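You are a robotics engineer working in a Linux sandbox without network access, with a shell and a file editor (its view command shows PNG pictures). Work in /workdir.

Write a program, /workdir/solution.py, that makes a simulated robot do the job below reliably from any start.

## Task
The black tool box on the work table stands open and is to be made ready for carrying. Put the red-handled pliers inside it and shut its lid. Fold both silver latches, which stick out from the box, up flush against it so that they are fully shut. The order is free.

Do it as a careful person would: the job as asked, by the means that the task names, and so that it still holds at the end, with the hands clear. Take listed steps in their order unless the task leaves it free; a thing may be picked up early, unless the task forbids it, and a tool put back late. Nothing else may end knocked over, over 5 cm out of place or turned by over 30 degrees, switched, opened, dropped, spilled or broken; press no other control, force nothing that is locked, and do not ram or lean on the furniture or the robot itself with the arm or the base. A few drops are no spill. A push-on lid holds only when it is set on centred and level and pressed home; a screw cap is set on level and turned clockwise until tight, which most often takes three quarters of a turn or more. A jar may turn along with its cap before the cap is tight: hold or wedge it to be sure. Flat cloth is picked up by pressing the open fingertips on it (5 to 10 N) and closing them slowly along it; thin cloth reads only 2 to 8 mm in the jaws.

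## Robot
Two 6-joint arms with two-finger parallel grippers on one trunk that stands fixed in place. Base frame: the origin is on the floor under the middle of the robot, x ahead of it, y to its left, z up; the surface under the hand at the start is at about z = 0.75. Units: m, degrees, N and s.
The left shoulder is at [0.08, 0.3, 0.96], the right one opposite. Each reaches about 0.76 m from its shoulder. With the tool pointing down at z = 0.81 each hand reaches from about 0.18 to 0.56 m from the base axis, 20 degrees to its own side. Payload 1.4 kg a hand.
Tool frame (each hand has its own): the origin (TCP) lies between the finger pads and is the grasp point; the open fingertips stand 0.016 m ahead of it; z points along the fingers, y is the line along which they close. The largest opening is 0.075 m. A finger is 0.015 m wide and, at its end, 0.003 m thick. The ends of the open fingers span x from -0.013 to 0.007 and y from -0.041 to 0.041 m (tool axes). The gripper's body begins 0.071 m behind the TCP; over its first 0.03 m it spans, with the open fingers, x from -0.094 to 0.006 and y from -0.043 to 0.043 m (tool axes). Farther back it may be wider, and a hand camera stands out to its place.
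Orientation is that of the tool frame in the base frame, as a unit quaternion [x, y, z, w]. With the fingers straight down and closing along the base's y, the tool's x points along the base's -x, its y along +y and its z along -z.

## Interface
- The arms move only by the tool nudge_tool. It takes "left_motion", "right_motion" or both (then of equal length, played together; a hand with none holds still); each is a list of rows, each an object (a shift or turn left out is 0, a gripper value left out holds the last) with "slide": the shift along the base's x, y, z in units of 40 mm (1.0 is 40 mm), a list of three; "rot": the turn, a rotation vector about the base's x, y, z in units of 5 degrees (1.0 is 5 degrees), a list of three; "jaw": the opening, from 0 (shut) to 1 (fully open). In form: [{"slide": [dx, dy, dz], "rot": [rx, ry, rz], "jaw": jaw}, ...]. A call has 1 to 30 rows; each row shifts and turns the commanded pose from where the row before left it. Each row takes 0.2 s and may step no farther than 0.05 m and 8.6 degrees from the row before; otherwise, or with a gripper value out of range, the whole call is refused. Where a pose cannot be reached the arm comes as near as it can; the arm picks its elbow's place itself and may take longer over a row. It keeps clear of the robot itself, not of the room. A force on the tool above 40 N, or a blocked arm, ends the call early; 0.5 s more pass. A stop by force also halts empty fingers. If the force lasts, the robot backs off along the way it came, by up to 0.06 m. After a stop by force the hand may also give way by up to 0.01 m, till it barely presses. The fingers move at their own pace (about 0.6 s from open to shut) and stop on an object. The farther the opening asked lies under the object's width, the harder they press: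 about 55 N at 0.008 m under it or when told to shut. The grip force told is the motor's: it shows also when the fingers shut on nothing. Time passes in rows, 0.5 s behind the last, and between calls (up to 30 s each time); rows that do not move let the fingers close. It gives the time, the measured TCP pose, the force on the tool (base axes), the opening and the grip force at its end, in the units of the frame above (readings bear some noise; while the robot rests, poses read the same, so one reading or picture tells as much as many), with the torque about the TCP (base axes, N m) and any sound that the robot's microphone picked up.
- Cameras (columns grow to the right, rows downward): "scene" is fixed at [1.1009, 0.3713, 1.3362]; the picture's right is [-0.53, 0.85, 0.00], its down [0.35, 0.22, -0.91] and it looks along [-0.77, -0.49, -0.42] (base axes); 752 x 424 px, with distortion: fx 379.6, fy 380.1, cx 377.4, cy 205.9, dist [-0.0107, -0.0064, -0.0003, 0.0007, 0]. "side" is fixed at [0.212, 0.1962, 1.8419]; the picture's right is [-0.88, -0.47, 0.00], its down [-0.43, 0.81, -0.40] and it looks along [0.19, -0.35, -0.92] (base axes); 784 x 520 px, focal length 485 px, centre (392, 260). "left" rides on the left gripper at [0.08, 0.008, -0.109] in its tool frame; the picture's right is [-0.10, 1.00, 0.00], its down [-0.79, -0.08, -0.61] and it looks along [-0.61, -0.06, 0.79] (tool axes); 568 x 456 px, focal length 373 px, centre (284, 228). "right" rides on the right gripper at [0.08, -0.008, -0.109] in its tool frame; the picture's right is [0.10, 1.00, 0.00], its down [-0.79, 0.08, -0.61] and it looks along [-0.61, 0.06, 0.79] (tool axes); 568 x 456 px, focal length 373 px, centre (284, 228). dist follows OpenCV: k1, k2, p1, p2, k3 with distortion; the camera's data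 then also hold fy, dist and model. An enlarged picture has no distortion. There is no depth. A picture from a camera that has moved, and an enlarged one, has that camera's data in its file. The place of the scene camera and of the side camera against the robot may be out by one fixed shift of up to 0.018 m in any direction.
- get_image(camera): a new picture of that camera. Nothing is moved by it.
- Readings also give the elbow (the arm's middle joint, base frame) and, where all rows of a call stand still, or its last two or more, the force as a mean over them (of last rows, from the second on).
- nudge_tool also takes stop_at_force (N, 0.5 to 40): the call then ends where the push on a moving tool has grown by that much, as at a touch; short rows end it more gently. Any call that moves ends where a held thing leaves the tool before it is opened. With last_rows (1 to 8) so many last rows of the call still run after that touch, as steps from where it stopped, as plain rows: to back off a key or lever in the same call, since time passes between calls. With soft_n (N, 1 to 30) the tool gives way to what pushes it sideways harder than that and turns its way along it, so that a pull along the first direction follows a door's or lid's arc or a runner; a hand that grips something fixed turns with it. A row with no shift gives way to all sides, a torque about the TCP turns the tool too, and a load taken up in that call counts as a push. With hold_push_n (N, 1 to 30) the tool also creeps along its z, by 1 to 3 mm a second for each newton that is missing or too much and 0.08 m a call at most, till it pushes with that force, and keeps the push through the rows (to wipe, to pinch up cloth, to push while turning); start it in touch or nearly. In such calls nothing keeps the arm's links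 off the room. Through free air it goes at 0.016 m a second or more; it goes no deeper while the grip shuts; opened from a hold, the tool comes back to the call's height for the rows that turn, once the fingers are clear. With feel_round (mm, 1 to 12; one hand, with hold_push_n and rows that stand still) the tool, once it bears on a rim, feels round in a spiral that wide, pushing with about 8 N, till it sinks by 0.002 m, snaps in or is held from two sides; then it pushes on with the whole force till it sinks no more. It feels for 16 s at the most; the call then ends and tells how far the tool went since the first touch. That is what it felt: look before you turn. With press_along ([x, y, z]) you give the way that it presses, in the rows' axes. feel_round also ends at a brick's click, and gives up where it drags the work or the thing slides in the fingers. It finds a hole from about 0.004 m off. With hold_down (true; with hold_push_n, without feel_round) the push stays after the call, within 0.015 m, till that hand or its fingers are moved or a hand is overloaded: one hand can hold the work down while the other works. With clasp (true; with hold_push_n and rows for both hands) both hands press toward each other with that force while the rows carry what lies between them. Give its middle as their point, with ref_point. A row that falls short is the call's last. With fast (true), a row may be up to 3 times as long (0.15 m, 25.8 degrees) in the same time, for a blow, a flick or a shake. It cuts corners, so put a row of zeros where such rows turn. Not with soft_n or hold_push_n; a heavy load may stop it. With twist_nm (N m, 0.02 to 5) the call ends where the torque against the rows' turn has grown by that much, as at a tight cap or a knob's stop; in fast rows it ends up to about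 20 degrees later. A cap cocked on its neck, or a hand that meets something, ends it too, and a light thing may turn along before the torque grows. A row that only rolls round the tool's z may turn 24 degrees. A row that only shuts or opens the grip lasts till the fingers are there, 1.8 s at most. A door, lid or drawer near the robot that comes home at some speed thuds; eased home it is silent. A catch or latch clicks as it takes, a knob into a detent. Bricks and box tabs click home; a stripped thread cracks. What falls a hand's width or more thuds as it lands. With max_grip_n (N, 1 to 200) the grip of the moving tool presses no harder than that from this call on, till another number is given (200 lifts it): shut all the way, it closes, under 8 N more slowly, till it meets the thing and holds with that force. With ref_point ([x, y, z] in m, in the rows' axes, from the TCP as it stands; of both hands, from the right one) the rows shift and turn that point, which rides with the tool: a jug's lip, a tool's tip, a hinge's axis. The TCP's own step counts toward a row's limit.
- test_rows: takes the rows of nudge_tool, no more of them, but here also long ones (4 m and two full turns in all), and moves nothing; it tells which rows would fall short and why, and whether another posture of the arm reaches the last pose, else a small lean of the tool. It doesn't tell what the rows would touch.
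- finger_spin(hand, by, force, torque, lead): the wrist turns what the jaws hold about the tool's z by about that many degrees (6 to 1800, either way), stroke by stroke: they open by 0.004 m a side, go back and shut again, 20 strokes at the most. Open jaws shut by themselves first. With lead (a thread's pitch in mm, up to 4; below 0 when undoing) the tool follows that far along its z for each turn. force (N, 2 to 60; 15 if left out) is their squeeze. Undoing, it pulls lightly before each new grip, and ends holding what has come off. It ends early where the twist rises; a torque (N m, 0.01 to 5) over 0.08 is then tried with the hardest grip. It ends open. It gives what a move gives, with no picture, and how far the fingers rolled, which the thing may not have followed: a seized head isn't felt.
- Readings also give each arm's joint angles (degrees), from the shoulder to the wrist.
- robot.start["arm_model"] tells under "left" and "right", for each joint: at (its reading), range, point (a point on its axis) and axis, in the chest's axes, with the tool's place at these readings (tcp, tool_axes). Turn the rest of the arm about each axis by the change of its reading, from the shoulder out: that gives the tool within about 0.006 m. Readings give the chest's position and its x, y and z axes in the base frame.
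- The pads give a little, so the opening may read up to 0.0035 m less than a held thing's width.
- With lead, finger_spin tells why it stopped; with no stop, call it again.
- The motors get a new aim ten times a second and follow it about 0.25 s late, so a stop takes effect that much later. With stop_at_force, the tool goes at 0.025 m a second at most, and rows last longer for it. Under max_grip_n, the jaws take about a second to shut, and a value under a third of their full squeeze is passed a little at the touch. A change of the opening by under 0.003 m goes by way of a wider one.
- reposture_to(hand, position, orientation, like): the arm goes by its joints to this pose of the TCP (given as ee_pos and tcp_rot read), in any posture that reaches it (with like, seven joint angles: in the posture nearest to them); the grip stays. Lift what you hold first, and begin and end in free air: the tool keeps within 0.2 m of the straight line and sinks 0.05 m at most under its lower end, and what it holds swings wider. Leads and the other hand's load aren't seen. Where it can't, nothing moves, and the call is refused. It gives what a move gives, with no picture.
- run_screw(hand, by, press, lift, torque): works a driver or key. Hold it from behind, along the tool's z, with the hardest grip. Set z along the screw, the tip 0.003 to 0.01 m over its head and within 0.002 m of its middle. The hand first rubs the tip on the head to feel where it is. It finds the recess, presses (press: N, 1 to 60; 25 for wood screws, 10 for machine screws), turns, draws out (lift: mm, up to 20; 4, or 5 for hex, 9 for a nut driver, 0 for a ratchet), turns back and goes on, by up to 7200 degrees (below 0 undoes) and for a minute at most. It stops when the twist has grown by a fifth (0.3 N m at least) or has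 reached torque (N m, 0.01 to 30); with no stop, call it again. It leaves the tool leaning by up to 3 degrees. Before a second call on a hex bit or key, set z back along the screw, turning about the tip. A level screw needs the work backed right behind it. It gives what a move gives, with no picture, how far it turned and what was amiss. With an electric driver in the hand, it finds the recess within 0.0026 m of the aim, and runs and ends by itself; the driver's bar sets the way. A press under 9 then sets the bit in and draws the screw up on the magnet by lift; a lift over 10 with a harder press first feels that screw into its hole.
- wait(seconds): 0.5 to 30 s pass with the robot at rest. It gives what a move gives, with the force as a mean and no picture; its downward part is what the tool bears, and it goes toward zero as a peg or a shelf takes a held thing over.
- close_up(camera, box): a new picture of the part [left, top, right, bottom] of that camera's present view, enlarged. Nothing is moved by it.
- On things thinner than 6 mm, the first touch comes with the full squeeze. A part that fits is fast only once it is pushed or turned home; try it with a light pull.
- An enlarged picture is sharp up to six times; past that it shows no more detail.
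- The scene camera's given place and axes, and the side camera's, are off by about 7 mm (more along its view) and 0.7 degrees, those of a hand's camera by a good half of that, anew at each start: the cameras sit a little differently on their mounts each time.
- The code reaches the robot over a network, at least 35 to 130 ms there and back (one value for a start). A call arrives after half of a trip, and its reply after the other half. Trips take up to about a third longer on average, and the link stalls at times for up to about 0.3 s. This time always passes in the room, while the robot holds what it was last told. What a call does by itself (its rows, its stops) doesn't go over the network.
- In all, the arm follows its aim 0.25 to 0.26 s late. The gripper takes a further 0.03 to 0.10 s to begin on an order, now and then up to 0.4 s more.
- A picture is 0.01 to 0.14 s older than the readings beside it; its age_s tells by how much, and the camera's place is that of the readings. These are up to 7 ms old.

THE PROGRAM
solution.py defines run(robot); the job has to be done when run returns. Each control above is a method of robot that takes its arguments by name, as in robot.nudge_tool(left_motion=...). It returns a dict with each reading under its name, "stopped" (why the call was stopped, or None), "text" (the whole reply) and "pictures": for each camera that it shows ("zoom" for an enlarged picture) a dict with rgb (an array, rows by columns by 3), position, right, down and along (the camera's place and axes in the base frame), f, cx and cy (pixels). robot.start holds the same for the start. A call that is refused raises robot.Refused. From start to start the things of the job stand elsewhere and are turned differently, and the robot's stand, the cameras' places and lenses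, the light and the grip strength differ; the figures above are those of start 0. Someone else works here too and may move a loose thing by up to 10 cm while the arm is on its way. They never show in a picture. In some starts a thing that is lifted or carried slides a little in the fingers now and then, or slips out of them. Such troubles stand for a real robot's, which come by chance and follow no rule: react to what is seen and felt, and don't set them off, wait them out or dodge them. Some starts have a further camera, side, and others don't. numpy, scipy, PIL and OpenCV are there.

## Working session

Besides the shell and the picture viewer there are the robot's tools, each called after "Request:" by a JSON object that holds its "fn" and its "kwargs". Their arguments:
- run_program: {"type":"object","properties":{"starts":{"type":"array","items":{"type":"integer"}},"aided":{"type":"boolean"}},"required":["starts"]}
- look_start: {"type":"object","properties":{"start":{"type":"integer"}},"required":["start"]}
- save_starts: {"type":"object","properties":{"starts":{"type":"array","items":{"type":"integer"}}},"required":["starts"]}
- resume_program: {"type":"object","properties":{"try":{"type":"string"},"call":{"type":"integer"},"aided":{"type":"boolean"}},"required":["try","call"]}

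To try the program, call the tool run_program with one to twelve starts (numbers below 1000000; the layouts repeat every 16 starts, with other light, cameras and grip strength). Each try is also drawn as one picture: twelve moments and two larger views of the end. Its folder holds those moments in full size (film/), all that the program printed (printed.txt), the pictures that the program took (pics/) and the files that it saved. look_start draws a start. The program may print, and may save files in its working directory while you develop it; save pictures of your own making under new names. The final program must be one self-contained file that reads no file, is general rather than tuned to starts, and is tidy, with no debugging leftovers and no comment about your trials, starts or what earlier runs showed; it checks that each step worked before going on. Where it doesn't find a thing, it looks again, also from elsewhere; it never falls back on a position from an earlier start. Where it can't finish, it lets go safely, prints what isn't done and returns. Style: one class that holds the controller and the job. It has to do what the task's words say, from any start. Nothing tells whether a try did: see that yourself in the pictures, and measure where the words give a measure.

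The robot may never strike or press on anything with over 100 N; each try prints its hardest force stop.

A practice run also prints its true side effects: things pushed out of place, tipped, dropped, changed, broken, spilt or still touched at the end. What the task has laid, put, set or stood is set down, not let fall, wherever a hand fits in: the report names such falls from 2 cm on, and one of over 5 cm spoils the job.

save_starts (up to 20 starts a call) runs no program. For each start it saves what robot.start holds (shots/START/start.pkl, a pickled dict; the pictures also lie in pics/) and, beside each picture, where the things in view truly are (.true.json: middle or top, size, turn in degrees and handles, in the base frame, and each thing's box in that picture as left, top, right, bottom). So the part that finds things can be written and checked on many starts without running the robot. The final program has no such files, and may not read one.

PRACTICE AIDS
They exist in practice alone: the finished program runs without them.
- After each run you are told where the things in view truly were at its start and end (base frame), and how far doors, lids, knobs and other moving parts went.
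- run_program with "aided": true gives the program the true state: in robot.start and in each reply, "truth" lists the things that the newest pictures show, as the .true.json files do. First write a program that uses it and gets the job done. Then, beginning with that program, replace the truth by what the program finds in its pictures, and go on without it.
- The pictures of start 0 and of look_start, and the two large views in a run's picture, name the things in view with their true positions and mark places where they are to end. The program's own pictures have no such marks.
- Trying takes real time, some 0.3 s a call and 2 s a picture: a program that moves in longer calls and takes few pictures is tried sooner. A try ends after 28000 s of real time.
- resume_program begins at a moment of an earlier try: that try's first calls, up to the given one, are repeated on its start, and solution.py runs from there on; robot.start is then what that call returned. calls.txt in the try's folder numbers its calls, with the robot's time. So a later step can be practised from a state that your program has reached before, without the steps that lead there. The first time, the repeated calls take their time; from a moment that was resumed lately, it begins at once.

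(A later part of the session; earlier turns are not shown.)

```bash
cd /workdir && sed -n 800,1250p main.py
```

```text
                self.travel(side, shift(*self.shoulder[side]) @ turn(Z, inward) @ shift(0.27, 0, 0.16) @ leaning(0, 25))
                found = self.observe(self.take_picture(side), anywhere=True)
                self.park(side)
                if found:
                    return
        raise RuntimeError("the tool box was not found")

    def sight_box(self, side, before=None):
        """Looks at the box with a hand's camera, if possible from a posture like that of the pose before."""
        for attempt in range(4):
            near = self.inverse(side, before)[0] if before is not None and attempt < 2 else None
            self.travel(side, self.viewpoint(side, place(self.box, self.edges(self.angles)[0]), self.edge_number, near))
            picture = self.take_picture(side)
            if self.observe(picture):
                return picture
            self.box_may_have_slid(0.005)
            self.find_box()
        raise RuntimeError(f"the {side} hand's camera does not find the box")

    # ------------------------------------------------------------------ finding the pliers

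    @staticmethod
    def half_pattern(x, y):
        """Weights over the plane of the pliers' left half: for red on its handle, for steel, and for neither around."""
        def beside(line):
            along, across = np.transpose(line)
            offset = y - np.interp(x, along, across)
            return np.hypot(x - np.clip(x, along[0], along[-1]), offset), offset * x < 0

        off_handle, (off_steel, outside) = beside(HANDLE)[0], beside(STEEL)
        red = 1.0 * (off_handle < 0.006) - 0.55 * ((off_handle > 0.009) & (off_handle < 0.019))
        steel = 0.6 * (off_steel < 0.004) - 0.55 * ((off_steel > 0.008) & (off_steel < 0.016) & outside & (abs(x) > 0.014))
        return np.float32(red), np.float32(steel)

    def plane_view(self, picture, plane, x, y):
        """Redness, brightness and visibility of points (x, y) on a plane."""
        camera = self.camera_pose(picture)
        points = place(plane, np.stack([x.ravel(), y.ravel(), 0 * x.ravel()], 1)).reshape(*x.shape, 3)
        pixels, framed = self.project(picture, place(inv(camera), points))
        coarse = points[::3, ::3]
        free = self.unblocked(coarse.reshape(-1, 3), camera[:3, 3], self.solids(), self.robot_balls())
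        free = np.kron(free.reshape(coarse.shape[:2]), np.ones((3, 3), bool))[:x.shape[0], :x.shape[1]]
        r, g, b = cv2.remap(np.float32(picture["rgb"]), np.float32(pixels), None, cv2.INTER_LINEAR).transpose(2, 0, 1)
        red = np.clip(((r - np.maximum(g, b)) / (r + 15) - 0.15) / 0.2, 0, 1) * np.clip(3 - 10 * (g - b) / (r + 15), 0, 1)
        return np.float32([red, np.clip((np.minimum(g, b) - 60) / 70, 0, 1), free]) * framed

    def match_pliers(self, picture, plane, half):
        """The best matches for the pliers on a plane, within half (x, y) of its origin."""
        cell = 0.003 if max(half) > 0.2 else 0.002
        x, y = np.meshgrid(*(np.arange(-h - 0.14, h + 0.14, cell) for h in half))
        maps = self.plane_view(picture, plane, x, y)
        a, b = np.meshgrid(*[np.arange(-round(0.146 / cell), round(0.146 / cell) + 1) * cell] * 2)
        left, right = np.zeros((2, 60) + x.shape, np.float32)
        for step, heading in enumerate(np.radians(np.arange(0, 360, 6))):
            along, across = a * np.cos(heading) + b * np.sin(heading), b * np.cos(heading) - a * np.sin(heading)
            for responses, sign in ((left, 1), (right, -1)):
                for image, weights in zip(maps, self.half_pattern(along, sign * across)):
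                    responses[step] += cv2.filter2D(image, -1, weights, borderType=cv2.BORDER_CONSTANT)
        best = np.max([(np.roll(left, spread, 0) + right).max(0) for spread in range(7)], 0)
        matches = []
        for _ in range(3):
            i = np.unravel_index(np.argmax(best), best.shape)
            best[np.hypot(x - x[i], y - y[i]) < 0.05] = -np.inf
            totals = [np.roll(left[:, i[0], i[1]], spread) + right[:, i[0], i[1]] for spread in range(7)]
            spread, step = np.unravel_index(np.argmax(totals), (7, 60))
            match = self.refine_match(maps, (x[0, 0], y[0, 0]), cell, (1000 * x[i], 1000 * y[i], 6 * step - 3 * spread, 6 * spread))
            matches.append(match._replace(pose=plane @ match.pose))
        return matches

    def refine_match(self, maps, corner, cell, guess):
        """Refines a guess (x and y in mm, heading, spread) on the maps of a plane, and scores it; 1 is a full match."""
        x, y = np.meshgrid(np.arange(-0.146, 0.054, 0.0015), np.arange(-0.03, 0.042, 0.0015))
        weights = np.array(self.half_pattern(x, y))
        used = weights.any(0)
        half, weights = np.c_[x[used], y[used]], np.tile(weights[:, used], 2)
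        soft = [cv2.GaussianBlur(image, (0, 0), 0.0016 / cell) for image in maps[:2]]

        def pliers(values):
            return Pliers(shift(values[0] / 1000, values[1] / 1000) @ turn(Z, values[2]), np.clip(values[3], 0, 40))

        def sample(images, values):
            cells = (pliers(values).points(half)[:, :2] - corner) / cell
            return np.array([map_coordinates(image, cells.T[::-1], order=1) for image in images])

        best = minimize(lambda values: -(sample(soft, values) * weights).sum(), guess, method="Nelder-Mead",
                        options={"initial_simplex": guess + 3 * np.eye(5, 4), "xatol": 0.2, "fatol": 1}).x
        red, bright, free = sample(maps, best)
        shown, whole = (np.maximum(red, free) * np.maximum(weights, 0)).sum(), np.maximum(weights, 0).sum()
        score = (red @ weights[0] + bright @ weights[1]) / max(shown, 0.4 * whole)
        return pliers(best)._replace(score=score, shown=shown / whole)

    def spot_pliers(self, picture, near=None):
        """The best match for the pliers on the table or in the box, anywhere or near where they were."""
        middle, half = ((0.42, 0.0), (0.3, 0.55)) if near is None else (near.middle[:2], (0.11, 0.11))
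        matches = self.match_pliers(picture, shift(*middle, self.table + PLIERS_MIDDLE), half)
        if near is None or any(map(self.in_box, [near, *matches])):
            inside = self.match_pliers(picture, self.box @ shift(z=PLIERS_MIDDLE), (0.01, 0.1))
            matches = [match for match in matches if not self.in_box(match)] + inside
        return max(matches, key=lambda match: match.score * np.sqrt(match.shown))

    def in_box(self, pliers):
        """Whether the pliers lie between the box's walls."""
        return bool((abs(place(inv(self.box), pliers.points())[:, :2]) < (DEPTH + 0.01, LENGTH + 0.01)).all())

    def inspect_pliers(self, side, pliers, before=None):
        """Looks from close by for the pliers that are thought to lie there; returns their pose or None."""
        x, y = grid(np.linspace(-0.1, 0.1, 9), (-0.04, -0.02, 0.02, 0.04))
        for _ in range(3):
            near = None if before is None else self.inverse(side, before)[0]
            self.travel(side, self.viewpoint(side, place(pliers, np.hstack([x, y, 0 * x])), np.arange(len(x)), near))
            score, shown, seen = self.spot_pliers(self.take_picture(side), pliers)
            if score < 0.45:
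                return None
            if score > 0.6 and (shown > 0.85 or shown > 0.45 and norm(seen[:3, 3] - pliers[:3, 3]) < 0.02):
                return seen
            pliers, before = seen, None
        return None

    def survey(self):
        """Yields pictures of the table and the box's floor: first the fixed cameras', then the hands'."""
        for side in SIDES:
            self.park(side)
        for camera in self.fixed_cameras:
            yield self.take_picture(camera)
        x, y = grid(np.arange(0.15, 0.7, 0.035), np.arange(-0.55, 0.56, 0.035))
        points = np.hstack([x, y, 0 * x + self.table + 0.02])
        distance = {side: norm((points - self.shoulder[side])[:, :2], axis=1) for side in SIDES}
        for _ in range(2):
            unseen = np.minimum(*distance.values()) < 0.55
            for _ in range(10):
                wanted = {side: unseen & (distance[side] < 0.55) for side in SIDES}
                side = max(reversed(SIDES), key=lambda side: wanted[side].sum())
                if wanted[side].sum() < 8:
                    break
                self.park(other(side))
                self.travel(side, self.viewpoint(side, points[wanted[side]], np.arange(wanted[side].sum())))
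                picture = self.take_picture(side)
                eye = self.camera_pose(picture)
                framed = self.project(picture, place(inv(eye), points) * (1.1, 1.1, 1))[1]
                unseen &= ~(framed & self.unblocked(points, eye[:3, 3], self.solids(), self.robot_balls()))
                yield picture

    def find_pliers(self):
        """Finds the pliers, where they were last or else anywhere, and makes sure of them from close by."""
        def guesses():
            if self.pliers is not None:
                yield self.pliers
            for picture in self.survey():
                score, _, pose = self.spot_pliers(picture)
                if score > 0.55:
                    yield pose

        for guess in guesses():
            distance, side = min((norm(guess[:2, 3] - self.shoulder[side][:2]), side) for side in SIDES)
            if distance < 0.65:
                self.park(other(side))
                self.pliers = self.inspect_pliers(side, guess)
                if self.pliers is not None:
                    return
        raise RuntimeError("the pliers were not found")

    # ------------------------------------------------------------------ putting the pliers in

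    @staticmethod
    def hold(pitch, flip=0.0, along=0.0, lean=0.0):
        """The tool in the pliers' frame, across both handles, with its fingertips level with their underside."""
        lift = 0.01 * abs(np.sin(np.radians(pitch))) + OPEN / 2 * abs(np.sin(np.radians(lean))) - PLIERS_MIDDLE
        return shift(along, 0, lift) @ leaning(flip, pitch, lean) @ FINGERTIP

    def plan_grasp(self, ease):
        """The best hand and way down to the pliers; ease gives each hand's merit in setting down, by PITCHES."""
        def build(pitch, flip, along, lean, slant_x, slant_y):
            heights = np.array([0.13, 0.09, 0.05, 0.012, 0])
            slanted = heights * (heights > 0.02)
            paths = (self.pliers @ shift(0, 0, heights) @ turn(Z, 180 * (flip > 0))
                     @ shift(slant_x * slanted, slant_y * np.maximum(heights - 0.03, 0)) @ turn(Z, 180 * (flip > 0))
                     @ self.hold(pitch, 180 * (flip > 0), along, lean))
            cost = 0.012 * abs(pitch) + 25 * abs(along) + 0.12 * abs(lean) + 0.5 * np.hypot(slant_x, slant_y)
            return paths, cost - np.interp(pitch, PITCHES, ease[side])

        plans = []
        for side in ease:
            bounds = ((PITCHES[0], PITCHES[-1]), (-1, 1), (-0.06, 0.005), (-8, 8), (-0.8, 0.8), (-0.6, 0.6))
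            plans.append(self.search(build, bounds, (side,), touch=("table",)))
        if not any(plans):
            raise RuntimeError("no hand can get at the pliers")
        return max(filter(None, plans), key=lambda plan: plan[0])[1:]

    def plan_setting_down(self, side, load):
        """The best way down into the box for pliers that lie so in the hand: (merit, side, path) or None."""
        way = (self.box[:2, 3] - self.shoulder[side][:2]) @ self.box[:2, :2]
        outward = turn(Z, np.degrees(np.arctan2(way[Y], way[X])))
        heights = np.array([0.17, 0.13, 0.09, 0.05, 0.012, 0])

        def build(x, y, roll, tilt, lean, slant_x, slant_y, rearing):
            end = outward @ leaning(0, tilt, lean) @ turn(Z, roll)
            outline = place(end @ FINGERTIP @ load, PLIERS_OUTLINE)[..., Z]
            tips = place(end, [(0, -HELD / 2, 0), (0, HELD / 2, 0)])[..., Z]
            lift = np.maximum(PLIERS_MIDDLE - outline.min(-1), 0.002 - tips.min(-1))
            reared = outward @ turn(Y, -rearing * (heights / heights[0]) ** 2) @ inv(outward) @ end
            paths = self.box @ shift(x + slant_x * heights, y + slant_y * heights, lift + heights) @ reared @ FINGERTIP
            fall = lift + outline.mean(-1) - PLIERS_MIDDLE
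            return paths, 25 * fall + 100 * np.maximum(fall - 0.014, 0) + 0.3 * np.hypot(slant_x, slant_y) + 0.005 * rearing

        bounds = ((-0.06, 0.06), (-0.14, 0.14), (-115, 115), (-10, 50), (-30, 30), (-0.7, 0.7), (-0.9, 0.9), (0, 30))
        return self.search(build, bounds, (side,), HELD + 0.012, ("floor", "table"), load=load)

    def pick_up(self):
        """Grasps the pliers and lifts them clear of the things on the table; returns the hand."""
        ease = {side: [(self.plan_setting_down(side, inv(self.hold(pitch))) or [-10])[0] for pitch in PITCHES]
                for side in SIDES if norm(self.pliers[:2, 3] - self.shoulder[side][:2]) < 0.6}
        side, path = self.plan_grasp(ease)
        ease = {side: ease[side]}
        self.park(other(side))
        self.grip(side, OPEN)
        self.sight_box(side, path[0])
        self.pliers = self.inspect_pliers(side, self.pliers, path[0])
        if self.pliers is None:
            raise RuntimeError("the pliers are no longer where they were")
        path = self.plan_grasp(ease)[1]
        self.travel(side, path[0])
        self.move(side, path[1:3], pace=0.02)

        score, _, seen = self.spot_pliers(self.take_picture(side), self.pliers)
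        change = inv(self.pliers) @ seen
        if score < 0.5 or norm(change[:2, 3]) > 0.02 or change[X, X] < 0.97:
            self.pliers = seen if score > 0.5 else self.pliers
            raise RuntimeError("the pliers are no longer where they were")
        path, self.pliers = seen @ inv(self.pliers) @ path, seen
        self.settle(side, path[2])
        self.move(side, path[3], pace=0.01)
        self.touch_down(side, path[3], 0.03)
        width = self.grip(side, 0.0)
        if not HELD - 0.012 < width < HELD + 0.015:
            self.grip(side, OPEN)
            raise RuntimeError("the pliers were not caught by both handles")
        self.load[side] = inv(self.tool(side) @ shift(z=0)) @ self.pliers
        self.load[side][Y, 3] = 0.0
        self.lift_out(side)
        return side

    def lift_out(self, side):
        """Lifts the pliers, after drawing them sideways if something stands over them."""
        def build(x, y, slant_x, slant_y):
            heights, drawn = np.array([0.012, 0.012, 0.05, 0.1, 0.16]), np.array([0, 1, 1, 1, 1])
            paths = shift(x * drawn + slant_x * heights, y * drawn + slant_y * heights, heights) @ self.tool(side)
            return paths, 10 * np.hypot(x, y) + 0.5 * np.hypot(slant_x, slant_y)

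        bounds = ((-0.1, 0.1), (-0.1, 0.1), (-0.6, 0.6), (-0.6, 0.6))
        plan = self.search(build, bounds, (side,), HELD, ("table",), load=self.load[side], least=-0.01)
        if not plan:
            raise RuntimeError("the pliers cannot be lifted from there")
        self.move(side, plan[2], pace=0.015)

    def holds(self, side):
        """Whether the hand still has the pliers; if not, they are taken to lie under it."""
        if self.load[side] is not None and self.reading[side + "_grip_width"] < 0.008:
            self.pliers, self.load[side] = self.lying_below(side), None
        return self.load[side] is not None

    def lying_below(self, side):
        """The pose of the held pliers if they were laid flat right under the hand."""
        pose = self.tool(side) @ self.load[side]
        return shift(*pose[:2, 3], self.table + PLIERS_MIDDLE) @ turn(Z, np.degrees(np.arctan2(pose[Y, X], pose[X, X])))

    def set_down(self, side):
        """Carries the pliers over the box, lowers them till they rest on its floor and lets go."""
        self.find_box()
        plan = self.plan_setting_down(side, self.load[side])
        if not plan:
            raise RuntimeError("there is no way to set the pliers down in the box")
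        path, box = plan[2], self.box
        self.travel(side, path[0], pace=0.025)
        if not self.observe(self.take_picture(side)):
            self.find_box()
        if not self.holds(side) or norm((self.box - box)[:3, 3]) > 0.025:
            raise RuntimeError("the pliers have slipped or the box has moved")
        path = self.box @ inv(box) @ path
        self.settle(side, path[0], within=0.004)
        self.move(side, path[1:-1], pace=0.012)
        self.let_go(side, path[-2])
        self.move(side, path[-3::-1], pace=0.02)

    def let_go(self, side, pose):
        """Lowers the pliers from the pose till they bear on what is under them, and opens the fingers a little."""
        self.touch_down(side, pose, 0.05, give=0.006)
        self.pliers, self.load[side] = self.lying_below(side), None
        self.grip(side, min(OPEN, self.reading[side + "_grip_width"] + 0.015))

    def stow_pliers(self):
        """One go at the pliers; True once they are seen to lie in the box."""
        side = next((side for side in SIDES if self.holds(side)), None)
        if side is None:
            self.find_pliers()
            if self.in_box(self.pliers):
                return True
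            side = self.pick_up()
        self.set_down(side)
        return False

    # ------------------------------------------------------------------ shutting the lid

    def lid_stages(self, angles):
        """The angles of all parts while the lid goes through these."""
        return np.where(np.arange(4) == LID, np.array(angles)[:, None], self.angles)

    def plan_lowering(self, angle):
        """The best way to take the lid's edge between the open fingers and lower it: (merit, side, path) or None."""
        spots = np.array([(-0.055, LENGTH, -90), (-0.075, LENGTH, -90)] + [(-DEPTH, y, 0) for y in (0.165, 0.055, -0.055, -0.165)]
                         + [(-0.075, -LENGTH, 90), (-0.055, -LENGTH, 90)])
        share, half = np.r_[0, np.linspace(0, 1, 11), 1, 1], (LID_TOP - HINGE[Z]) / 2

        def build(spot, first_skew, last_skew, first_dip, last_dip, flip):
            x, y, facing = np.moveaxis(spots[spot.astype(int)], -1, 0)
            skew, dip = first_skew + share * (last_skew - first_skew), first_dip + share * (last_dip - first_dip)
            slope = np.radians(dip)
            deep = 0.022 + half * abs(np.sin(slope))
            under = -half * np.cos(slope)
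            over = np.maximum(np.tan(slope), 0) * (deep + half * np.sin(slope)) - under
            centre = np.where(share < 0.85, (under + over) / 2, under + OPEN / 2)
            angles = angle + share * (np.degrees(0.009 / (HINGE[X] - x)) - angle)
            paths = (self.box @ self.part_pose(LID, angles) @ shift(x, y, HINGE[Z] + half) @ turn(Z, facing + skew)
                     @ turn(Y, 90 + dip) @ shift(-centre, 0, deep - np.r_[0.055, np.zeros(11), 0.03, 0.06])
                     @ turn(Z, 90 * np.sign(flip)) @ FINGERTIP)
            return paths, 0.006 * (abs(first_skew) + abs(last_skew)) + 0.015 * (abs(first_dip) + last_dip) + 5 * (x + DEPTH)

        bounds = ((0, len(spots) - 0.01), (-35, 35), (-35, 35), (-25, 15), (0, 20), (-1, 1))
        touch = [()] + [("lid", "lid side")] * 9 + [("lid", "lid side", "body")] * 4
        return self.search(build, bounds, touch=touch, angles=self.lid_stages(angle + share * (3 - angle)))

    def plan_drawing(self, angle):
        """The best way to pinch a side wall of the lid and draw it over: (merit, side, path) or None."""
        share = np.r_[0, np.linspace(0, 1, 6), 1]
        angles = angle + share * (LID_BALANCE - angle)

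        def build(end, x, first_dip, last_dip, flip):
            paths = (self.box @ self.part_pose(LID, angles) @ shift(x, np.sign(end) * (LENGTH - WALL / 2), HINGE[Z])
                     @ turn(Y, first_dip + share * (last_dip - first_dip)) @ shift(z=np.r_[-0.025, np.full(6, 0.026), -0.025])
                     @ turn(Z, 180 * (flip > 0)) @ FINGERTIP)
            return paths, 0.01 * abs(first_dip) + 0.015 * abs(last_dip - first_dip) + 8 * (x + DEPTH)

        bounds = ((-1, 1), (-0.075, -0.01), (-30, 30), (-30, 40), (-1, 1))
        return self.search(build, bounds, jaw=PINCH, touch=("lid side",), angles=self.lid_stages(angles))

    def aim_at_box(self, side, path):
        """Looks at the box from near the path's start and moves the path by what that has shown."""
        box = self.box
        self.park(other(side))
        self.sight_box(side, path[0])
        change = inv(box) @ self.box
        if norm(change[:3, 3]) > 0.025 or change[X, X] < 0.997:
            raise RuntimeError("the box is not where it was")
        return self.box @ inv(box) @ path

    def shut_lid(self):
        """One go at the lid; True once it is seen to be shut."""
        angle = self.angles[LID]
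        if angle < 2.5:
            return True
        lowering = self.plan_lowering(angle)
        drawing = self.plan_drawing(angle) if angle > LID_BALANCE + 15 and (not lowering or lowering[0] < 1.5) else None
        if not (lowering or drawing):
            raise RuntimeError("no hand can get at the lid")
        _, side, path = drawing or lowering
        path = self.aim_at_box(side, path)
        if abs(self.angles[LID] - angle) > 2:
            return False
        self.travel(side, path[0], PINCH if drawing else OPEN)
        self.settle(side, path[0])
        self.move(side, path[1], pace=0.012)
        if drawing:
            self.grip(side, 0.0)
            self.move(side, path[2:-1], pace=0.008)
            self.grip(side, PINCH)
            self.angles[LID] = LID_BALANCE
            self.move(side, path[-1], pace=0.012)
        else:
            self.trim[side] = np.zeros(3)
            self.move(side, path[2:8], pace=0.012)
            self.move(side, path[8:-2], pace=0.006)
            self.angles[LID] = 0.0
            self.move(side, path[-2:], pace=0.004)
        self.box_may_have_slid(0.004)
        self.back_off(side)
        self.check_part(side, LID)
        return False

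    def check_part(self, side, part):
        """Measures how far the lid or a latch stands open, with that hand's camera and the fixed ones."""
        pictures = [self.sight_box(side)] + [self.take_picture(camera) for camera in self.fixed_cameras]
        self.angles[part] = self.measure_angle(part, pictures)[0]

    # ------------------------------------------------------------------ folding the latches

    def plan_folding(self, part):
        """The best hand and way for the shut fingers to get under a latch and wipe it up."""
        x, z = np.transpose(LATCH_TRACK)
        track = self.box @ shift(x, LATCH_PIVOTS[part - LEFT_LATCH][Y], z)

        def build(heading, tilt, roll):
            cost = 0.012 * abs(heading) + 0.025 * abs(tilt - 72) + 0.012 * abs(abs(roll) - 90)
            return track @ leaning(heading, tilt) @ turn(Z, roll) @ FINGERTIP, cost

        plan = self.search(build, ((-60, 60), (48, 85), (-125, 125)), jaw=0.0, touch=(PART_NAMES[part],))
        if not plan:
            raise RuntimeError(f"no hand can get at the {PART_NAMES[part]}")
        return plan[1:]

    def fold_latch(self, part):
        """One go at a latch; True once it is seen to be shut."""
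        side, path = self.plan_folding(part)
        path = self.aim_at_box(side, path)
        self.travel(side, path[0], 0.0)
        self.move(side, path[1], pace=0.02)
        self.settle(side, path[1])
        self.move(side, path[2:-2], pace=0.008)
        self.settle(side, path[-3], within=0.004, most=0.012)
        for share in np.linspace(0, 1.3, 7)[1:]:
            if "heard: click" in self.reading["text"]:
                break
            self.move(side, shift(*(share * (path[-2] - path[-3])[:3, 3])) @ path[-3], pace=0.005)
        self.angles[part] = 0.0
        self.move(side, path[-1], pace=0.015)
        self.box_may_have_slid(0.003)
        self.check_part(side, part)
        return self.angles[part] < 10

    # ------------------------------------------------------------------ the job

    def achieve(self, step, *arguments):
        """Repeats a step till it has worked, with the hands drawn clear and a new look after each mishap."""
        for _ in range(8):
            try:
                if step(*arguments):
                    return True
            except RuntimeError as trouble:
                print(f"Trying again: {trouble}.")
                self.recover()
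        return False

    def recover(self):
        for side in SIDES:
            try:
                if not self.holds(side) and self.jaw[side] < PINCH:
                    self.grip(side, PINCH)
                self.back_off(side)
                if not self.holds(side):
                    self.park(side)
            except RuntimeError as trouble:
                print(f"While drawing back: {trouble}.")
        self.box_may_have_slid(0.005)
```

```bash
cd /workdir && cat mk.sh dev/log.py dev/ed.py dev/rp.py dev/off.py dev/t_plan.py; ls runs
```

```text
#!/bin/bash
# mk.sh [True|False|expr]  -> dev solution
cd /workdir; (cat main.py; sed "s/@NOSIDE@/${1:-False}/" dev/log.py) > solution.py; python -m pyflakes main.py 2>/dev/null; python -c "import ast;ast.parse(open('solution.py').read())"


# ---- development logging
import pickle, time, traceback
NO_SIDE = @NOSIDE@
_log = open('log.txt', 'w')
def L(*a): print(*a, file=_log, flush=True)
np.set_printoptions(suppress=True, precision=3, linewidth=200)
class Dev(ToolBoxPacker):
    shots = []; depth = 0; truth = {}
    def note(self, r):
        for x in r.get('truth', []): self.truth[x['name'] if 'top' not in x else 'floor'] = x
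    def tr(self):
        t = self.truth
        if not t: return ''
        return f"lid {t['tool box lid']['now']} L {t['left catch']['now']} R {t['right catch']['now']} box {t['tool box']['centre']} pl {t.get('pliers',{}).get('centre')} {t.get('pliers',{}).get('yaw')} tilt {t.get('pliers',{}).get('tilt')}"
    def play(self, side, rows, **o):
        aim = self.aim[side]
        try: super().play(side, rows, **o)
        finally:
            r = self.reading; self.note(r); d = to_vector(inv(shift(*aim[:3, 3])) @ self.read_pose(side) @ inv(inv(shift(*aim[:3, 3])) @ aim))
            tip = (inv(self.box) @ self.tool(side) @ inv(FINGERTIP))[:3, 3]
            extra = [l for l in r['text'].split('\n') if 'heard' in l or 'reach' in l]
            L('  ' * self.depth + f"{side[0]} t{r['time_s']} n{len(rows)} tip {tip} err {np.round(d[:3]*1000)} {np.round(np.degrees(d[3:]),1)} trim {np.round(self.trim[side]*1000)} F {r[side+'_force']} w {r[side+'_grip_width']}", r['stopped'] or '', extra or '', '|', self.tr())
    def take_picture(self, camera):
        p = super().take_picture(camera)
        keep = {k: getattr(self, k) for k in ('state', 'covariance', 'angles', 'box_found', 'pliers', 'load', 'jaw', 'last_look')}
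        keep['reading'] = {k: v for k, v in self.reading.items() if k != 'pictures'}
        self.shots.append(pickle.dumps((camera, {k: v for k, v in p.items() if k not in ('rgb', 'light')}, cv2.imencode('.png', p['rgb'])[1], keep, self.truth)))
        L('  ' * self.depth + f'picture #{len(self.shots)-1} {camera}')
        return p
    def observe(self, picture, anywhere=False):
        f = super().observe(picture, anywhere)
        L('  ' * self.depth + f"observe {picture['name']} {anywhere}", f and f"q {f['fitted'].sum()/f['expected'].sum():.2f} n {f['expected'].round()} ang {f['angles'].round(1)}", 'box', self.state[0, :3], np.degrees(self.state[0, 3:]).round(1), np.degrees(self.joint_errors(picture['name'])).round(1) if picture['name'] in SIDES else '')
        return f
    def spot_pliers(self, picture, near=None):
        m = super().spot_pliers(picture, near)
        L('  ' * self.depth + f"spot {picture['name']} score {m[0]:.2f} shown {m[1]:.2f} at {m[2][:3,3]} {np.degrees(np.arctan2(m[2][1,0],m[2][0,0])):.1f}")
        return m
    def measure_angle(self, part, pictures):
        m = super().measure_angle(part, pictures)
        L('  ' * self.depth + f"angle {PART_NAMES[part]} {m[0]} {m[1].round().astype(int).tolist()}")
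        return m
    def search(self, *a, **k):
        p = super().search(*a, **k)
        L('  ' * self.depth + 'search', p and (round(float(p[0]), 2), p[1], np.degrees(self.inverse(p[1], p[2][[0, -1]])[0]).round().tolist()))
        return p
def _wrap(name):
    inner = getattr(ToolBoxPacker, name)
    def outer(self, *a, **k):
        L('  ' * self.depth + name, [x for x in a if isinstance(x, (str, int))]); self.depth += 1
        try: return inner(self, *a, **k)
        except RuntimeError as e: L('  ' * self.depth + '!!', e); raise
        finally: self.depth -= 1
    setattr(Dev, name, outer)
for _n in 'travel back_off settle touch_down find_box sight_box find_pliers inspect_pliers pick_up lift_out set_down let_go stow_pliers shut_lid fold_latch check_part recover'.split():
    if hasattr(ToolBoxPacker, _n): _wrap(_n)
def run(robot):
    if NO_SIDE: robot.start['pictures'].pop('side', None)
    j = Dev(robot); j.note(robot.start)
    try: j.run()
    except Exception: L(traceback.format_exc()); print(traceback.format_exc()[-600:])
    pickle.dump(({k: v for k, v in robot.start.items()}, j.shots), open('shots.pkl', 'wb'))
    print('t', j.reading['time_s'], 'cpu', round(time.process_time()))
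import re
def method(s,name,new):
    """replace method `name` (with decorators) by text new"""
    m=re.search(r'(    @\w+\n)*    def '+name+r'\(.*?(?=\n    @|\n    def |\n    # ---|\n\ndef )',s,re.S)
    assert m,name
    return s[:m.start()]+(new.strip('\n')+'\n' if new else '')+s[m.end()+(0 if new else 1):]
def rep(s,a,b):
    assert s.count(a)==1,(s.count(a),a)
    return s.replace(a,b)
def load(): return open('/workdir/main.py').read()
def save(s): open('/workdir/main.py','w').write(s)
import sys,pickle,time,numpy as np,cv2
sys.path.insert(0,'/workdir')
from main import *
from off import draw
class R:
    Refused=KeyError
    def __init__(s,start): s.start=start
def shots(run):
    import glob
    return pickle.load(open(glob.glob(f'/workdir/runs/{int(run):03d}_*')[0]+'/shots.pkl','rb'))
def restore(data,k):
    cam,p,png,keep,truth=pickle.loads(data[1][k]);j=ToolBoxPacker(R(data[0]))
    for a,v in keep.items(): setattr(j,a,v)
    p['rgb']=cv2.imdecode(png,1)
    p['light']=cv2.GaussianBlur(np.log(p['rgb'].astype(np.float32).mean(2)+12),(0,0),0.7)
    return j,p,truth
def montage(ims,cols,out):
    H=max(i.shape[0] for i in ims);W=max(i.shape[1] for i in ims);o=[]
    for i in ims:
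        c=np.zeros((H,W,3),np.uint8);c[:i.shape[0],:i.shape[1]]=i;o.append(c)
    while len(o)%cols:o.append(o[0]*0)
    cv2.imwrite(out,np.vstack([np.hstack(o[k:k+cols]) for k in range(0,len(o),cols)]),[cv2.IMWRITE_JPEG_QUALITY,88])
if __name__=='__main__':
    d=shots(sys.argv[1]);ims=[]
    for k in map(int,sys.argv[3:]):
        j,p,t=restore(d,k)
        im=draw(j,p,inv(j.camera_pose(p))@j.box,j.angles) if j.box_found else p['rgb'][:,:,::-1].copy()
        if 'b' in sys.argv[2]:
            P=np.array([(0.17,y,z) for y in np.arange(-.44,.44,.01) for z in(0.8,0.87)])
            u,ok=j.project(p,place(inv(j.camera_pose(p)),P))
            for a in u[ok]: cv2.circle(im,(int(a[0]),int(a[1])),1,(255,0,255),-1)
        cv2.putText(im,f"#{k} {p['name']}",(4,16),0,0.5,(0,255,255),1);ims.append(im)
    montage(ims,int(sys.argv[2][0]),'/workdir/v/a.jpg')
import sys,pickle,json,time,numpy as np,cv2
sys.path.insert(0,'/workdir')
import main as M
from main import *
np.set_printoptions(suppress=True,precision=3,linewidth=170)
class Fake:
    Refused=KeyError
    def __init__(s,i,side=True):
        s.start=pickle.load(open(f'/workdir/shots/{i}/start.pkl','rb'))
        s.truth={(x['name'] if 'top' not in x else 'floor'):x for c in('side','scene','right') for x in json.load(open(f'/workdir/shots/{i}/pics/000_{c}.true.json'))['things']}
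        if not side: del s.start['pictures']['side']
    def get_image(s,camera): return {'pictures':{camera:s.start['pictures'][camera]}}
    def box(s):
        f=s.truth['floor'];return np.r_[f['top'],0.032,0.007,np.radians(f['yaw']+90)]
    def pliers(s):
        p=s.truth['pliers'];return shift(*p['centre'])@turn(Z,p['yaw'])@shift(0,0.0055)
def draw(j,pic,view,angles,g=0.6):
    im=(255*(pic['rgb'][:,:,::-1]/255.)**g).astype(np.uint8).copy()
    seen=j.edges_in_sight(pic,view,angles)
    for u in j.project(pic,place(view,j.edges(angles)[0][seen]))[0]: cv2.circle(im,(int(u[0]*8),int(u[1]*8)),8,(0,255,0),-1,cv2.LINE_AA,3)
    return im
from off import *
def setup(i):
    r=Fake(i);j=ToolBoxPacker(r);j.state[0]=r.box();j.box_found=True
    j.reading=dict(j.reading)
    for s in SIDES:
        p=j.rest_pose(s);j.reading[s+'_ee_pos']=p[:3,3];j.reading[s+'_tcp_rot']=Rotation.from_matrix(p[:3,:3]).as_quat()
    return r,j
def desc(j,side,path,T=None):
    q,room=j.inverse(side,path);T=np.eye(4) if T is None else inv(T)
    f=lambda P:f"{np.round((T@P@inv(FINGERTIP))[:3,3],3)} z{np.round((T@P)[:3,2],2)}"
    return f"{side} room {room.min():.0f} {f(path[1])} -> {f(path[-3])}"
def gap(j,side,path,jaw,touch,load=None): return 'gap %.3f'%j.clearance(side,j.inverse(side,path)[0],jaw,j.solids(),touch,load).min()
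if __name__=='__main__':
  for i in map(int,sys.argv[2:]):
    r,j=setup(i);print('start',i,r.box()[[0,1,5]])
    if 'p' in sys.argv[1]:
        t=time.time();j.pliers=r.pliers()
        ease={'right':[(j.plan_setting_down('right',inv(j.hold(p))) or [-10])[0] for p in PITCHES]}
        print('  ease',np.array(ease['right']),f'{time.time()-t:.1f}s',j.pliers[:2,3],np.degrees(np.arctan2(j.pliers[1,0],j.pliers[0,0])).round())
        try:
            side,path=j.plan_grasp(ease);print('  grasp',desc(j,side,path[[0,0,-1,-1,-1]],j.pliers),gap(j,side,path,OPEN,('table',)))
            load=inv(path[-1])@j.pliers
            p=j.plan_setting_down(side,load);print('  place',round(p[0],2),desc(j,side,p[2][[0,0,-1,-1,-1]],j.box),np.degrees(j.inverse(side,p[2][-1])[0]).round(),'fall',round((inv(j.box)@p[2][-1]@load)[2,3]-0.009,3),gap(j,side,p[2],HELD+.012,('table','floor'),load))
        except (RuntimeError,TypeError) as e: print('  ',e)
    if 'l' in sys.argv[1]:
        for a in(105,66):
            t=time.time();p=j.plan_lowering(a);print('  lower',a,p and (round(p[0],2),desc(j,p[1],p[2],j.box)),f'{time.time()-t:.1f}s')
        p=j.plan_drawing(105);print('  draw',p and (round(p[0],2),desc(j,p[1],p[2],j.box)))
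    if 'c' in sys.argv[1]:
        j.angles[LID]=0
        for part in(3,2):
            try: s,p=j.plan_folding(part);print('  latch',part,desc(j,s,p[[0,1,1,1]],j.box))
            except RuntimeError as e: print('  ',e)
002_start1
003_start1
004_start1
007_start1
```

```bash
cd /workdir && sed -n 1250,1270p main.py; ls runs/007_start1 runs/004_start1; cat shots/1/pics/000_side.true.json | head -120; cat runs/007_start1/log.txt | head -70 | cut -c1-260
```

```text
        self.box_may_have_slid(0.005)
        self.find_box(lid_moved=True)

    def run(self):
        for side in SIDES:
            self.move(side, shift(-0.06, 0, 0.09) @ self.tool(side))
            self.park(side)
        self.find_box()
        done = self.achieve(self.stow_pliers) and self.achieve(self.shut_lid)
        done = done and all([self.achieve(self.fold_latch, part) for part in (RIGHT_LATCH, LEFT_LATCH)])
        for side in SIDES:
            self.park(side)
        print("done" if done else "not done")


def run(robot):
    ToolBoxPacker(robot).run()
runs/004_start1:
calls.txt
film
film.png
log.pkl
pics
printed.txt
solution.py

runs/007_start1:
calls.txt
film
film.png
log.txt
pics
printed.txt
shots.pkl
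solution.py
{"time_s": 0.0, "things": [{"name": "pliers", "centre": [0.251, -0.137, 0.758], "size": [0.173, 0.04, 0.016], "yaw": -113.0, "tilt": 1, "foot_top_z": [0.748, 0.767], "handles": [[0.274, -0.103, 0.757]], "box": [462, 155, 494, 234]}, {"name": "tool box", "top": [0.587, 0.034, 0.76], "size": [0.38, 0.188], "yaw": -135.0}, {"name": "tool box lid", "centre": [0.707, -0.095, 0.975], "handles": [[0.701, -0.093, 1.09]], "moves": "turns", "axis": [0.7, 0.71, 0.03], "pivot": [0.66, -0.044, 0.879], "now": 105.0, "shut_open": [0.0, 105.0], "box": [167, 148, 342, 445]}, {"name": "left catch", "centre": [0.572, 0.201, 0.841], "handles": [[0.554, 0.22, 0.835]], "moves": "turns", "axis": [-0.7, -0.71, -0.03], "pivot": [0.586, 0.186, 0.855], "now": 100.0, "shut_open": [0.0, 100.0], "box": [420, 414, 453, 446]}, {"name": "right catch", "centre": [0.417, 0.045, 0.835], "handles": [[0.398, 0.064, 0.828]], "moves": "turns", "axis": [-0.7, -0.71, -0.03], "pivot": [0.431, 0.031, 0.848], "now": 100.0, "shut_open": [0.0, 100.0], "box": [449, 289, 479, 318]}, {"name": "screw", "centre": [0.502, -0.256, 0.821], "size": [0.011, 0.011, 0.026], "yaw": -135.0, "tilt": 0, "foot_top_z": [0.808, 0.834], "box": [332, 187, 338, 193]}, {"name": "chair seat", "centre": [0.502, -0.527, 0.79], "size": [0.473, 0.519, 0.08], "yaw": -135.0, "tilt": 0, "foot_top_z": [0.75, 0.83], "box": [120, 0, 410, 213]}, {"name": "screw", "centre": [0.678, -0.227, 0.769], "size": [0.011, 0.011, 0.026], "yaw": 156.0, "tilt": 69, "foot_top_z": [0.759, 0.78]}, {"name": "screw", "centre": [0.684, -0.224, 0.766], "size": [0.011, 0.011, 0.026], "yaw": -90.0, "tilt": 83, "foot_top_z": [0.759, 0.774]}, {"name": "screw", "centre": [0.696, -0.232, 0.771], "size": [0.011, 0.011, 0.026], "yaw": -19.0, "tilt": 110, "foot_top_z":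 [0.759, 0.782]}, {"name": "screw", "centre": [0.705, -0.241, 0.77], "size": [0.011, 0.011, 0.026], "yaw": -131.0, "tilt": 107, "foot_top_z": [0.76, 0.781]}, {"name": "tool box", "centre": [0.585, 0.033, 0.82], "size": [0.4, 0.223, 0.127], "yaw": -135.0, "tilt": 2, "foot_top_z": [0.75, 0.89], "box": [275, 217, 460, 481]}, {"name": "washer", "centre": [0.703, -0.216, 0.763], "size": [0.018, 0.018, 0.002], "yaw": -75.0, "tilt": 0, "foot_top_z": [0.762, 0.763]}, {"name": "screw", "centre": [0.708, -0.216, 0.767], "size": [0.011, 0.011, 0.026], "yaw": 75.0, "tilt": 79, "foot_top_z": [0.758, 0.777]}, {"name": "screw", "centre": [0.714, -0.235, 0.771], "size": [0.011, 0.011, 0.026], "yaw": -158.0, "tilt": 111, "foot_top_z": [0.761, 0.781]}, {"name": "screw", "centre": [0.723, -0.26, 0.769], "size": [0.011, 0.011, 0.026], "yaw": 87.0, "tilt": 67, "foot_top_z": [0.758, 0.781]}]}l t1.4 n4 tip [0.34  0.3   0.195] err [-0. -1. -4.] [ 0.1  0.5 -0. ] trim [0. 0. 0.] F [-0.1, 0.3, -1.7] w 0.0749   | lid 105.0 L 100.0 R 100.0 box [0.585, 0.033, 0.82] pl [0.251, -0.137, 0.758] -113.0 tilt 1
travel ['left']
  l t3.8 n9 tip [0.287 0.458 0.238] err [ 0. -1.  2.] [ 0.1  0.4 -0.2] trim [0. 0. 0.] F [3.6, 1.2, 2.6] w 0.0749   | lid 105.0 L 100.0 R 100.0 box [0.585, 0.033, 0.82] pl [0.251, -0.137, 0.758] -113.0 tilt 1
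r t5.1 n4 tip [ 0.338 -0.3    0.193] err [-1.  0. -5.] [-0.   1.  -0.1] trim [0. 0. 0.] F [0.3, 0.5, -2.3] w 0.0749   | lid 105.0 L 100.0 R 100.0 box [0.585, 0.033, 0.82] pl [0.251, -0.137, 0.758] -113.0 tilt 1
travel ['right']
  r t7.5 n9 tip [ 0.287 -0.461  0.234] err [ 0. -1. -2.] [-0.3  0.7 -0.4] trim [0. 0. 0.] F [4.0, -1.4, 2.7] w 0.0749   | lid 105.0 L 100.0 R 100.0 box [0.585, 0.033, 0.82] pl [0.251, -0.137, 0.758] -113.0 tilt 1
find_box []
  picture #0 side
  picture #1 scene
  observe side True q 0.88 n [2043. 2098.   93.   85.] ang [  0.  104.9  91.8  93.6] box [0.582 0.033 0.765] [  1.5  -0.1 -45.2] 
  observe scene False q 0.89 n [1457. 1386.   78.   58.] ang [  0.  105.  100.   98.5] box [0.581 0.038 0.767] [  1.7  -0.2 -45.1] 
stow_pliers []
  find_pliers []
    picture #2 side
    spot side score 0.88 shown 1.00 at [ 0.25  -0.134  0.766] -113.7
    inspect_pliers ['right']
      travel ['right']
        r t22.1 n30 tip [ 0.016 -0.356  0.175] err [-1. -2.  0.] [-0.4 -0.2 -0.5] trim [0. 0. 0.] F [2.7, 1.2, 0.4] w 0.0749   | lid 105.0 L 100.0 R 100.0 box [0.585, 0.033, 0.82] pl [0.251, -0.137, 0.758] -113.0 tilt 1
      picture #3 right
      spot right score 0.83 shown 1.00 at [ 0.251 -0.136  0.766] -110.9
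  pick_up []
    search (2.36, 'left', [[-39.0, 55.0, 42.0, 65.0, -29.0, 100.0], [-38.0, 69.0, 54.0, 38.0, -29.0, 101.0]])
    search (2.35, 'left', [[-35.0, 49.0, 48.0, 58.0, -15.0, 103.0], [-34.0, 68.0, 49.0, 48.0, -14.0, 103.0]])
    search (2.22, 'left', [[-29.0, 42.0, 60.0, 46.0, -1.0, -78.0], [-28.0, 66.0, 49.0, 46.0, 0.0, -78.0]])
    search (2.25, 'left', [[-32.0, 41.0, 61.0, 44.0, -12.0, -66.0], [-28.0, 68.0, 44.0, 49.0, -9.0, -63.0]])
    search (2.3, 'left', [[-27.0, 49.0, 48.0, 42.0, -16.0, -59.0], [-26.0, 63.0, 57.0, 25.0, -16.0, -59.0]])
    search (0.71, 'right', [[25.0, 23.0, 105.0, 0.0, -13.0, 111.0], [27.0, 50.0, 94.0, -3.0, -11.0, 112.0]])
    search (1.15, 'right', [[25.0, 37.0, 67.0, 48.0, -6.0, 99.0], [27.0, 50.0, 83.0, 19.0, -5.0, 101.0]])
    search (1.21, 'right', [[36.0, 33.0, 80.0, 25.0, 7.0, -53.0], [35.0, 68.0, 45.0, 54.0, 6.0, -53.0]])
    search (1.98, 'right', [[35.0, 31.0, 90.0, -0.0, 5.0, -31.0], [34.0, 69.0, 42.0, 40.0, 4.0, -32.0]])
    search (2.38, 'right', [[33.0, 48.0, 52.0, 38.0, -4.0, -10.0], [31.0, 69.0, 44.0, 35.0, -5.0, -12.0]])
    search (2.86, 'left', [[-52.0, 20.0, 99.0, 44.0, 25.0, 55.0], [-55.0, 38.0, 104.0, 20.0, 24.0, 52.0]])
    search (3.55, 'right', [[47.0, 14.0, 108.0, 65.0, 3.0, -22.0], [46.0, 29.0, 122.0, 37.0, 3.0, -22.0]])
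    r t51.0 n4 tip [ 0.015 -0.356  0.175] err [-1. -2.  0.] [-0.3 -0.1 -0.2] trim [0. 0. 0.] F [0.6, -1.0, -0.4] w 0.0749   | lid 105.0 L 100.0 R 100.0 box [0.585, 0.033, 0.82] pl [0.251, -0.137, 0.758] -113.0 tilt 1
    sight_box ['right']
      travel ['right']
        r t53.8 n9 tip [-0.06  -0.223  0.274] err [ 1. -1. -3.] [-0.2  0.8 -0. ] trim [0. 0. 0.] F [5.2, 3.8, 3.3] w 0.0749   | lid 105.0 L 100.0 R 100.0 box [0.585, 0.033, 0.82] pl [0.251, -0.137, 0.758] -113.0 tilt 1
      picture #4 right
      observe right False q 0.76 n [1471.  916.   88.  148.] ang [  0.  105.   98.4  99. ] box [0.594 0.033 0.766] [  1.8  -0.3 -44.6] [ 0.6 -0.5 -0.4 -0.2  1.7  2.6]
    inspect_pliers ['right']
      travel ['right']
        r t58.7 n12 tip [-0.104 -0.384  0.158] err [2. 2. 2.] [ 0.5 -0.9  0.4] trim [0. 0. 0.] F [-1.0, 1.0, 1.3] w 0.0749   | lid 105.0 L 100.0 R 100.0 box [0.585, 0.033, 0.82] pl [0.251, -0.137, 0.758] -113.0 tilt 1
      picture #5 right
      spot right score 0.90 shown 1.00 at [ 0.263 -0.142  0.765] -112.6
    search (4.29, 'right', [[36.0, -7.0, 128.0, 45.0, -9.0, -30.0], [36.0, 12.0, 144.0, 9.0, -9.0, -30.0]])
    travel ['right']
      r t62.6 n6 tip [-0.11  -0.35   0.133] err [ 0.  0. -1.] [-0.4  0.3 -0.3] trim [0. 0. 0.] F [-1.0, 1.0, -0.6] w 0.0749   | lid 105.0 L 100.0 R 100.0 box [0.585, 0.033, 0.82] pl [0.251, -0.137, 0.758] -113.0 tilt 1
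    r t63.9 n4 tip [-0.111 -0.352  0.057] err [2. 1. 3.] [-0.1 -0.4 -0.3] trim [0. 0. 0.] F [2.4, 1.9, 0.6] w 0.0749   | lid 105.0 L 100.0 R 100.0 box [0.585, 0.033, 0.82] pl [0.212, -0.16, 0.758] -69.0 tilt 1
    picture #6 right
    spot right score 0.38 shown 0.99 at [ 0.2   -0.105  0.765] 120.6
    !! the pliers are no longer where they were
  !! the pliers are no longer where they were
recover []
  back_off ['left']
  back_off ['right']
    r t66.1 n5 tip [-0.111 -0.354  0.094] err [-2. -2. -3.] [-0.4  0.6  0.1] trim [0. 0. 0.] F [-0.7, -0.7, -2.4] w 0.0749   | lid 105.0 L 100.0 R 100.0 box [0.585, 0.033, 0.82] pl [0.188, -0.185, 0.758] -52.0 tilt 1
    r t67.5 n4 tip [-0.11  -0.355  0.131] err [-1. -1. -3.] [-0.3  0.4  0. ] trim [0. 0. 0.] F [-0.2, -0.7, -3.1] w 0.0749   | lid 105.0 L 100.0 R 100.0 box [0.585, 0.033, 0.82] pl [0.188, -0.185, 0.758] -52.0 tilt 1
  travel ['right']
    r t71.1 n15 tip [ 0.126 -0.558  0.244] err [-1.  2. -2.] [-0.1 -0.1  0.4] trim [0. 0. 0.] F [-1.9, 2.2, -2.9] w 0.0749   | lid 105.0 L 100.0 R 100.0 box [0.585, 0.033, 0.82] pl [0.188, -0.185, 0.758] -52.0 tilt 1
  find_box []
    picture #7 side
    picture #8 scene
    angle lid 105.0 [621, 682, 533, 400, 319, 260, 187, 75, -40, -76, -159, -227, -169, -166, -106, -44, -43, -169, -240, -271, -295, -320, -253, -120, 7, 23, 5, -98, -148, 84, 205, 295, 448, 290, 249, 517, 842, 755, 560, 608, 795, 1271, 1814]
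    observe side False q 0.85 n [2162. 2175.   92.   84.] ang [  0.  105.   96.2  96. ] box [0.593 0.034 0.767] [  1.8  -0.5 -44.6] 
    observe scene False q 0.88 n [1458. 1394.   78.   57.] ang [  0.  105.   99.4  97. ] box [0.594 0.033 0.767] [  1.8  -0.6 -44.6] 
stow_pliers []
  find_pliers []
    inspect_pliers ['right']
      travel ['right']
        r t83.2 n24 tip [-0.035 -0.443  0.158] err [ 1. -1.  0.] [-0.5  0.1 -0.6] trim [0. 0. 0.] F [2.7, -0.8, 2.0] w 0.0749   | lid 105.0 L 100.0 R 100.0 box [0.585, 0.033, 0.82] pl [0.188, -0.185, 0.758] -52.0 tilt 1
```

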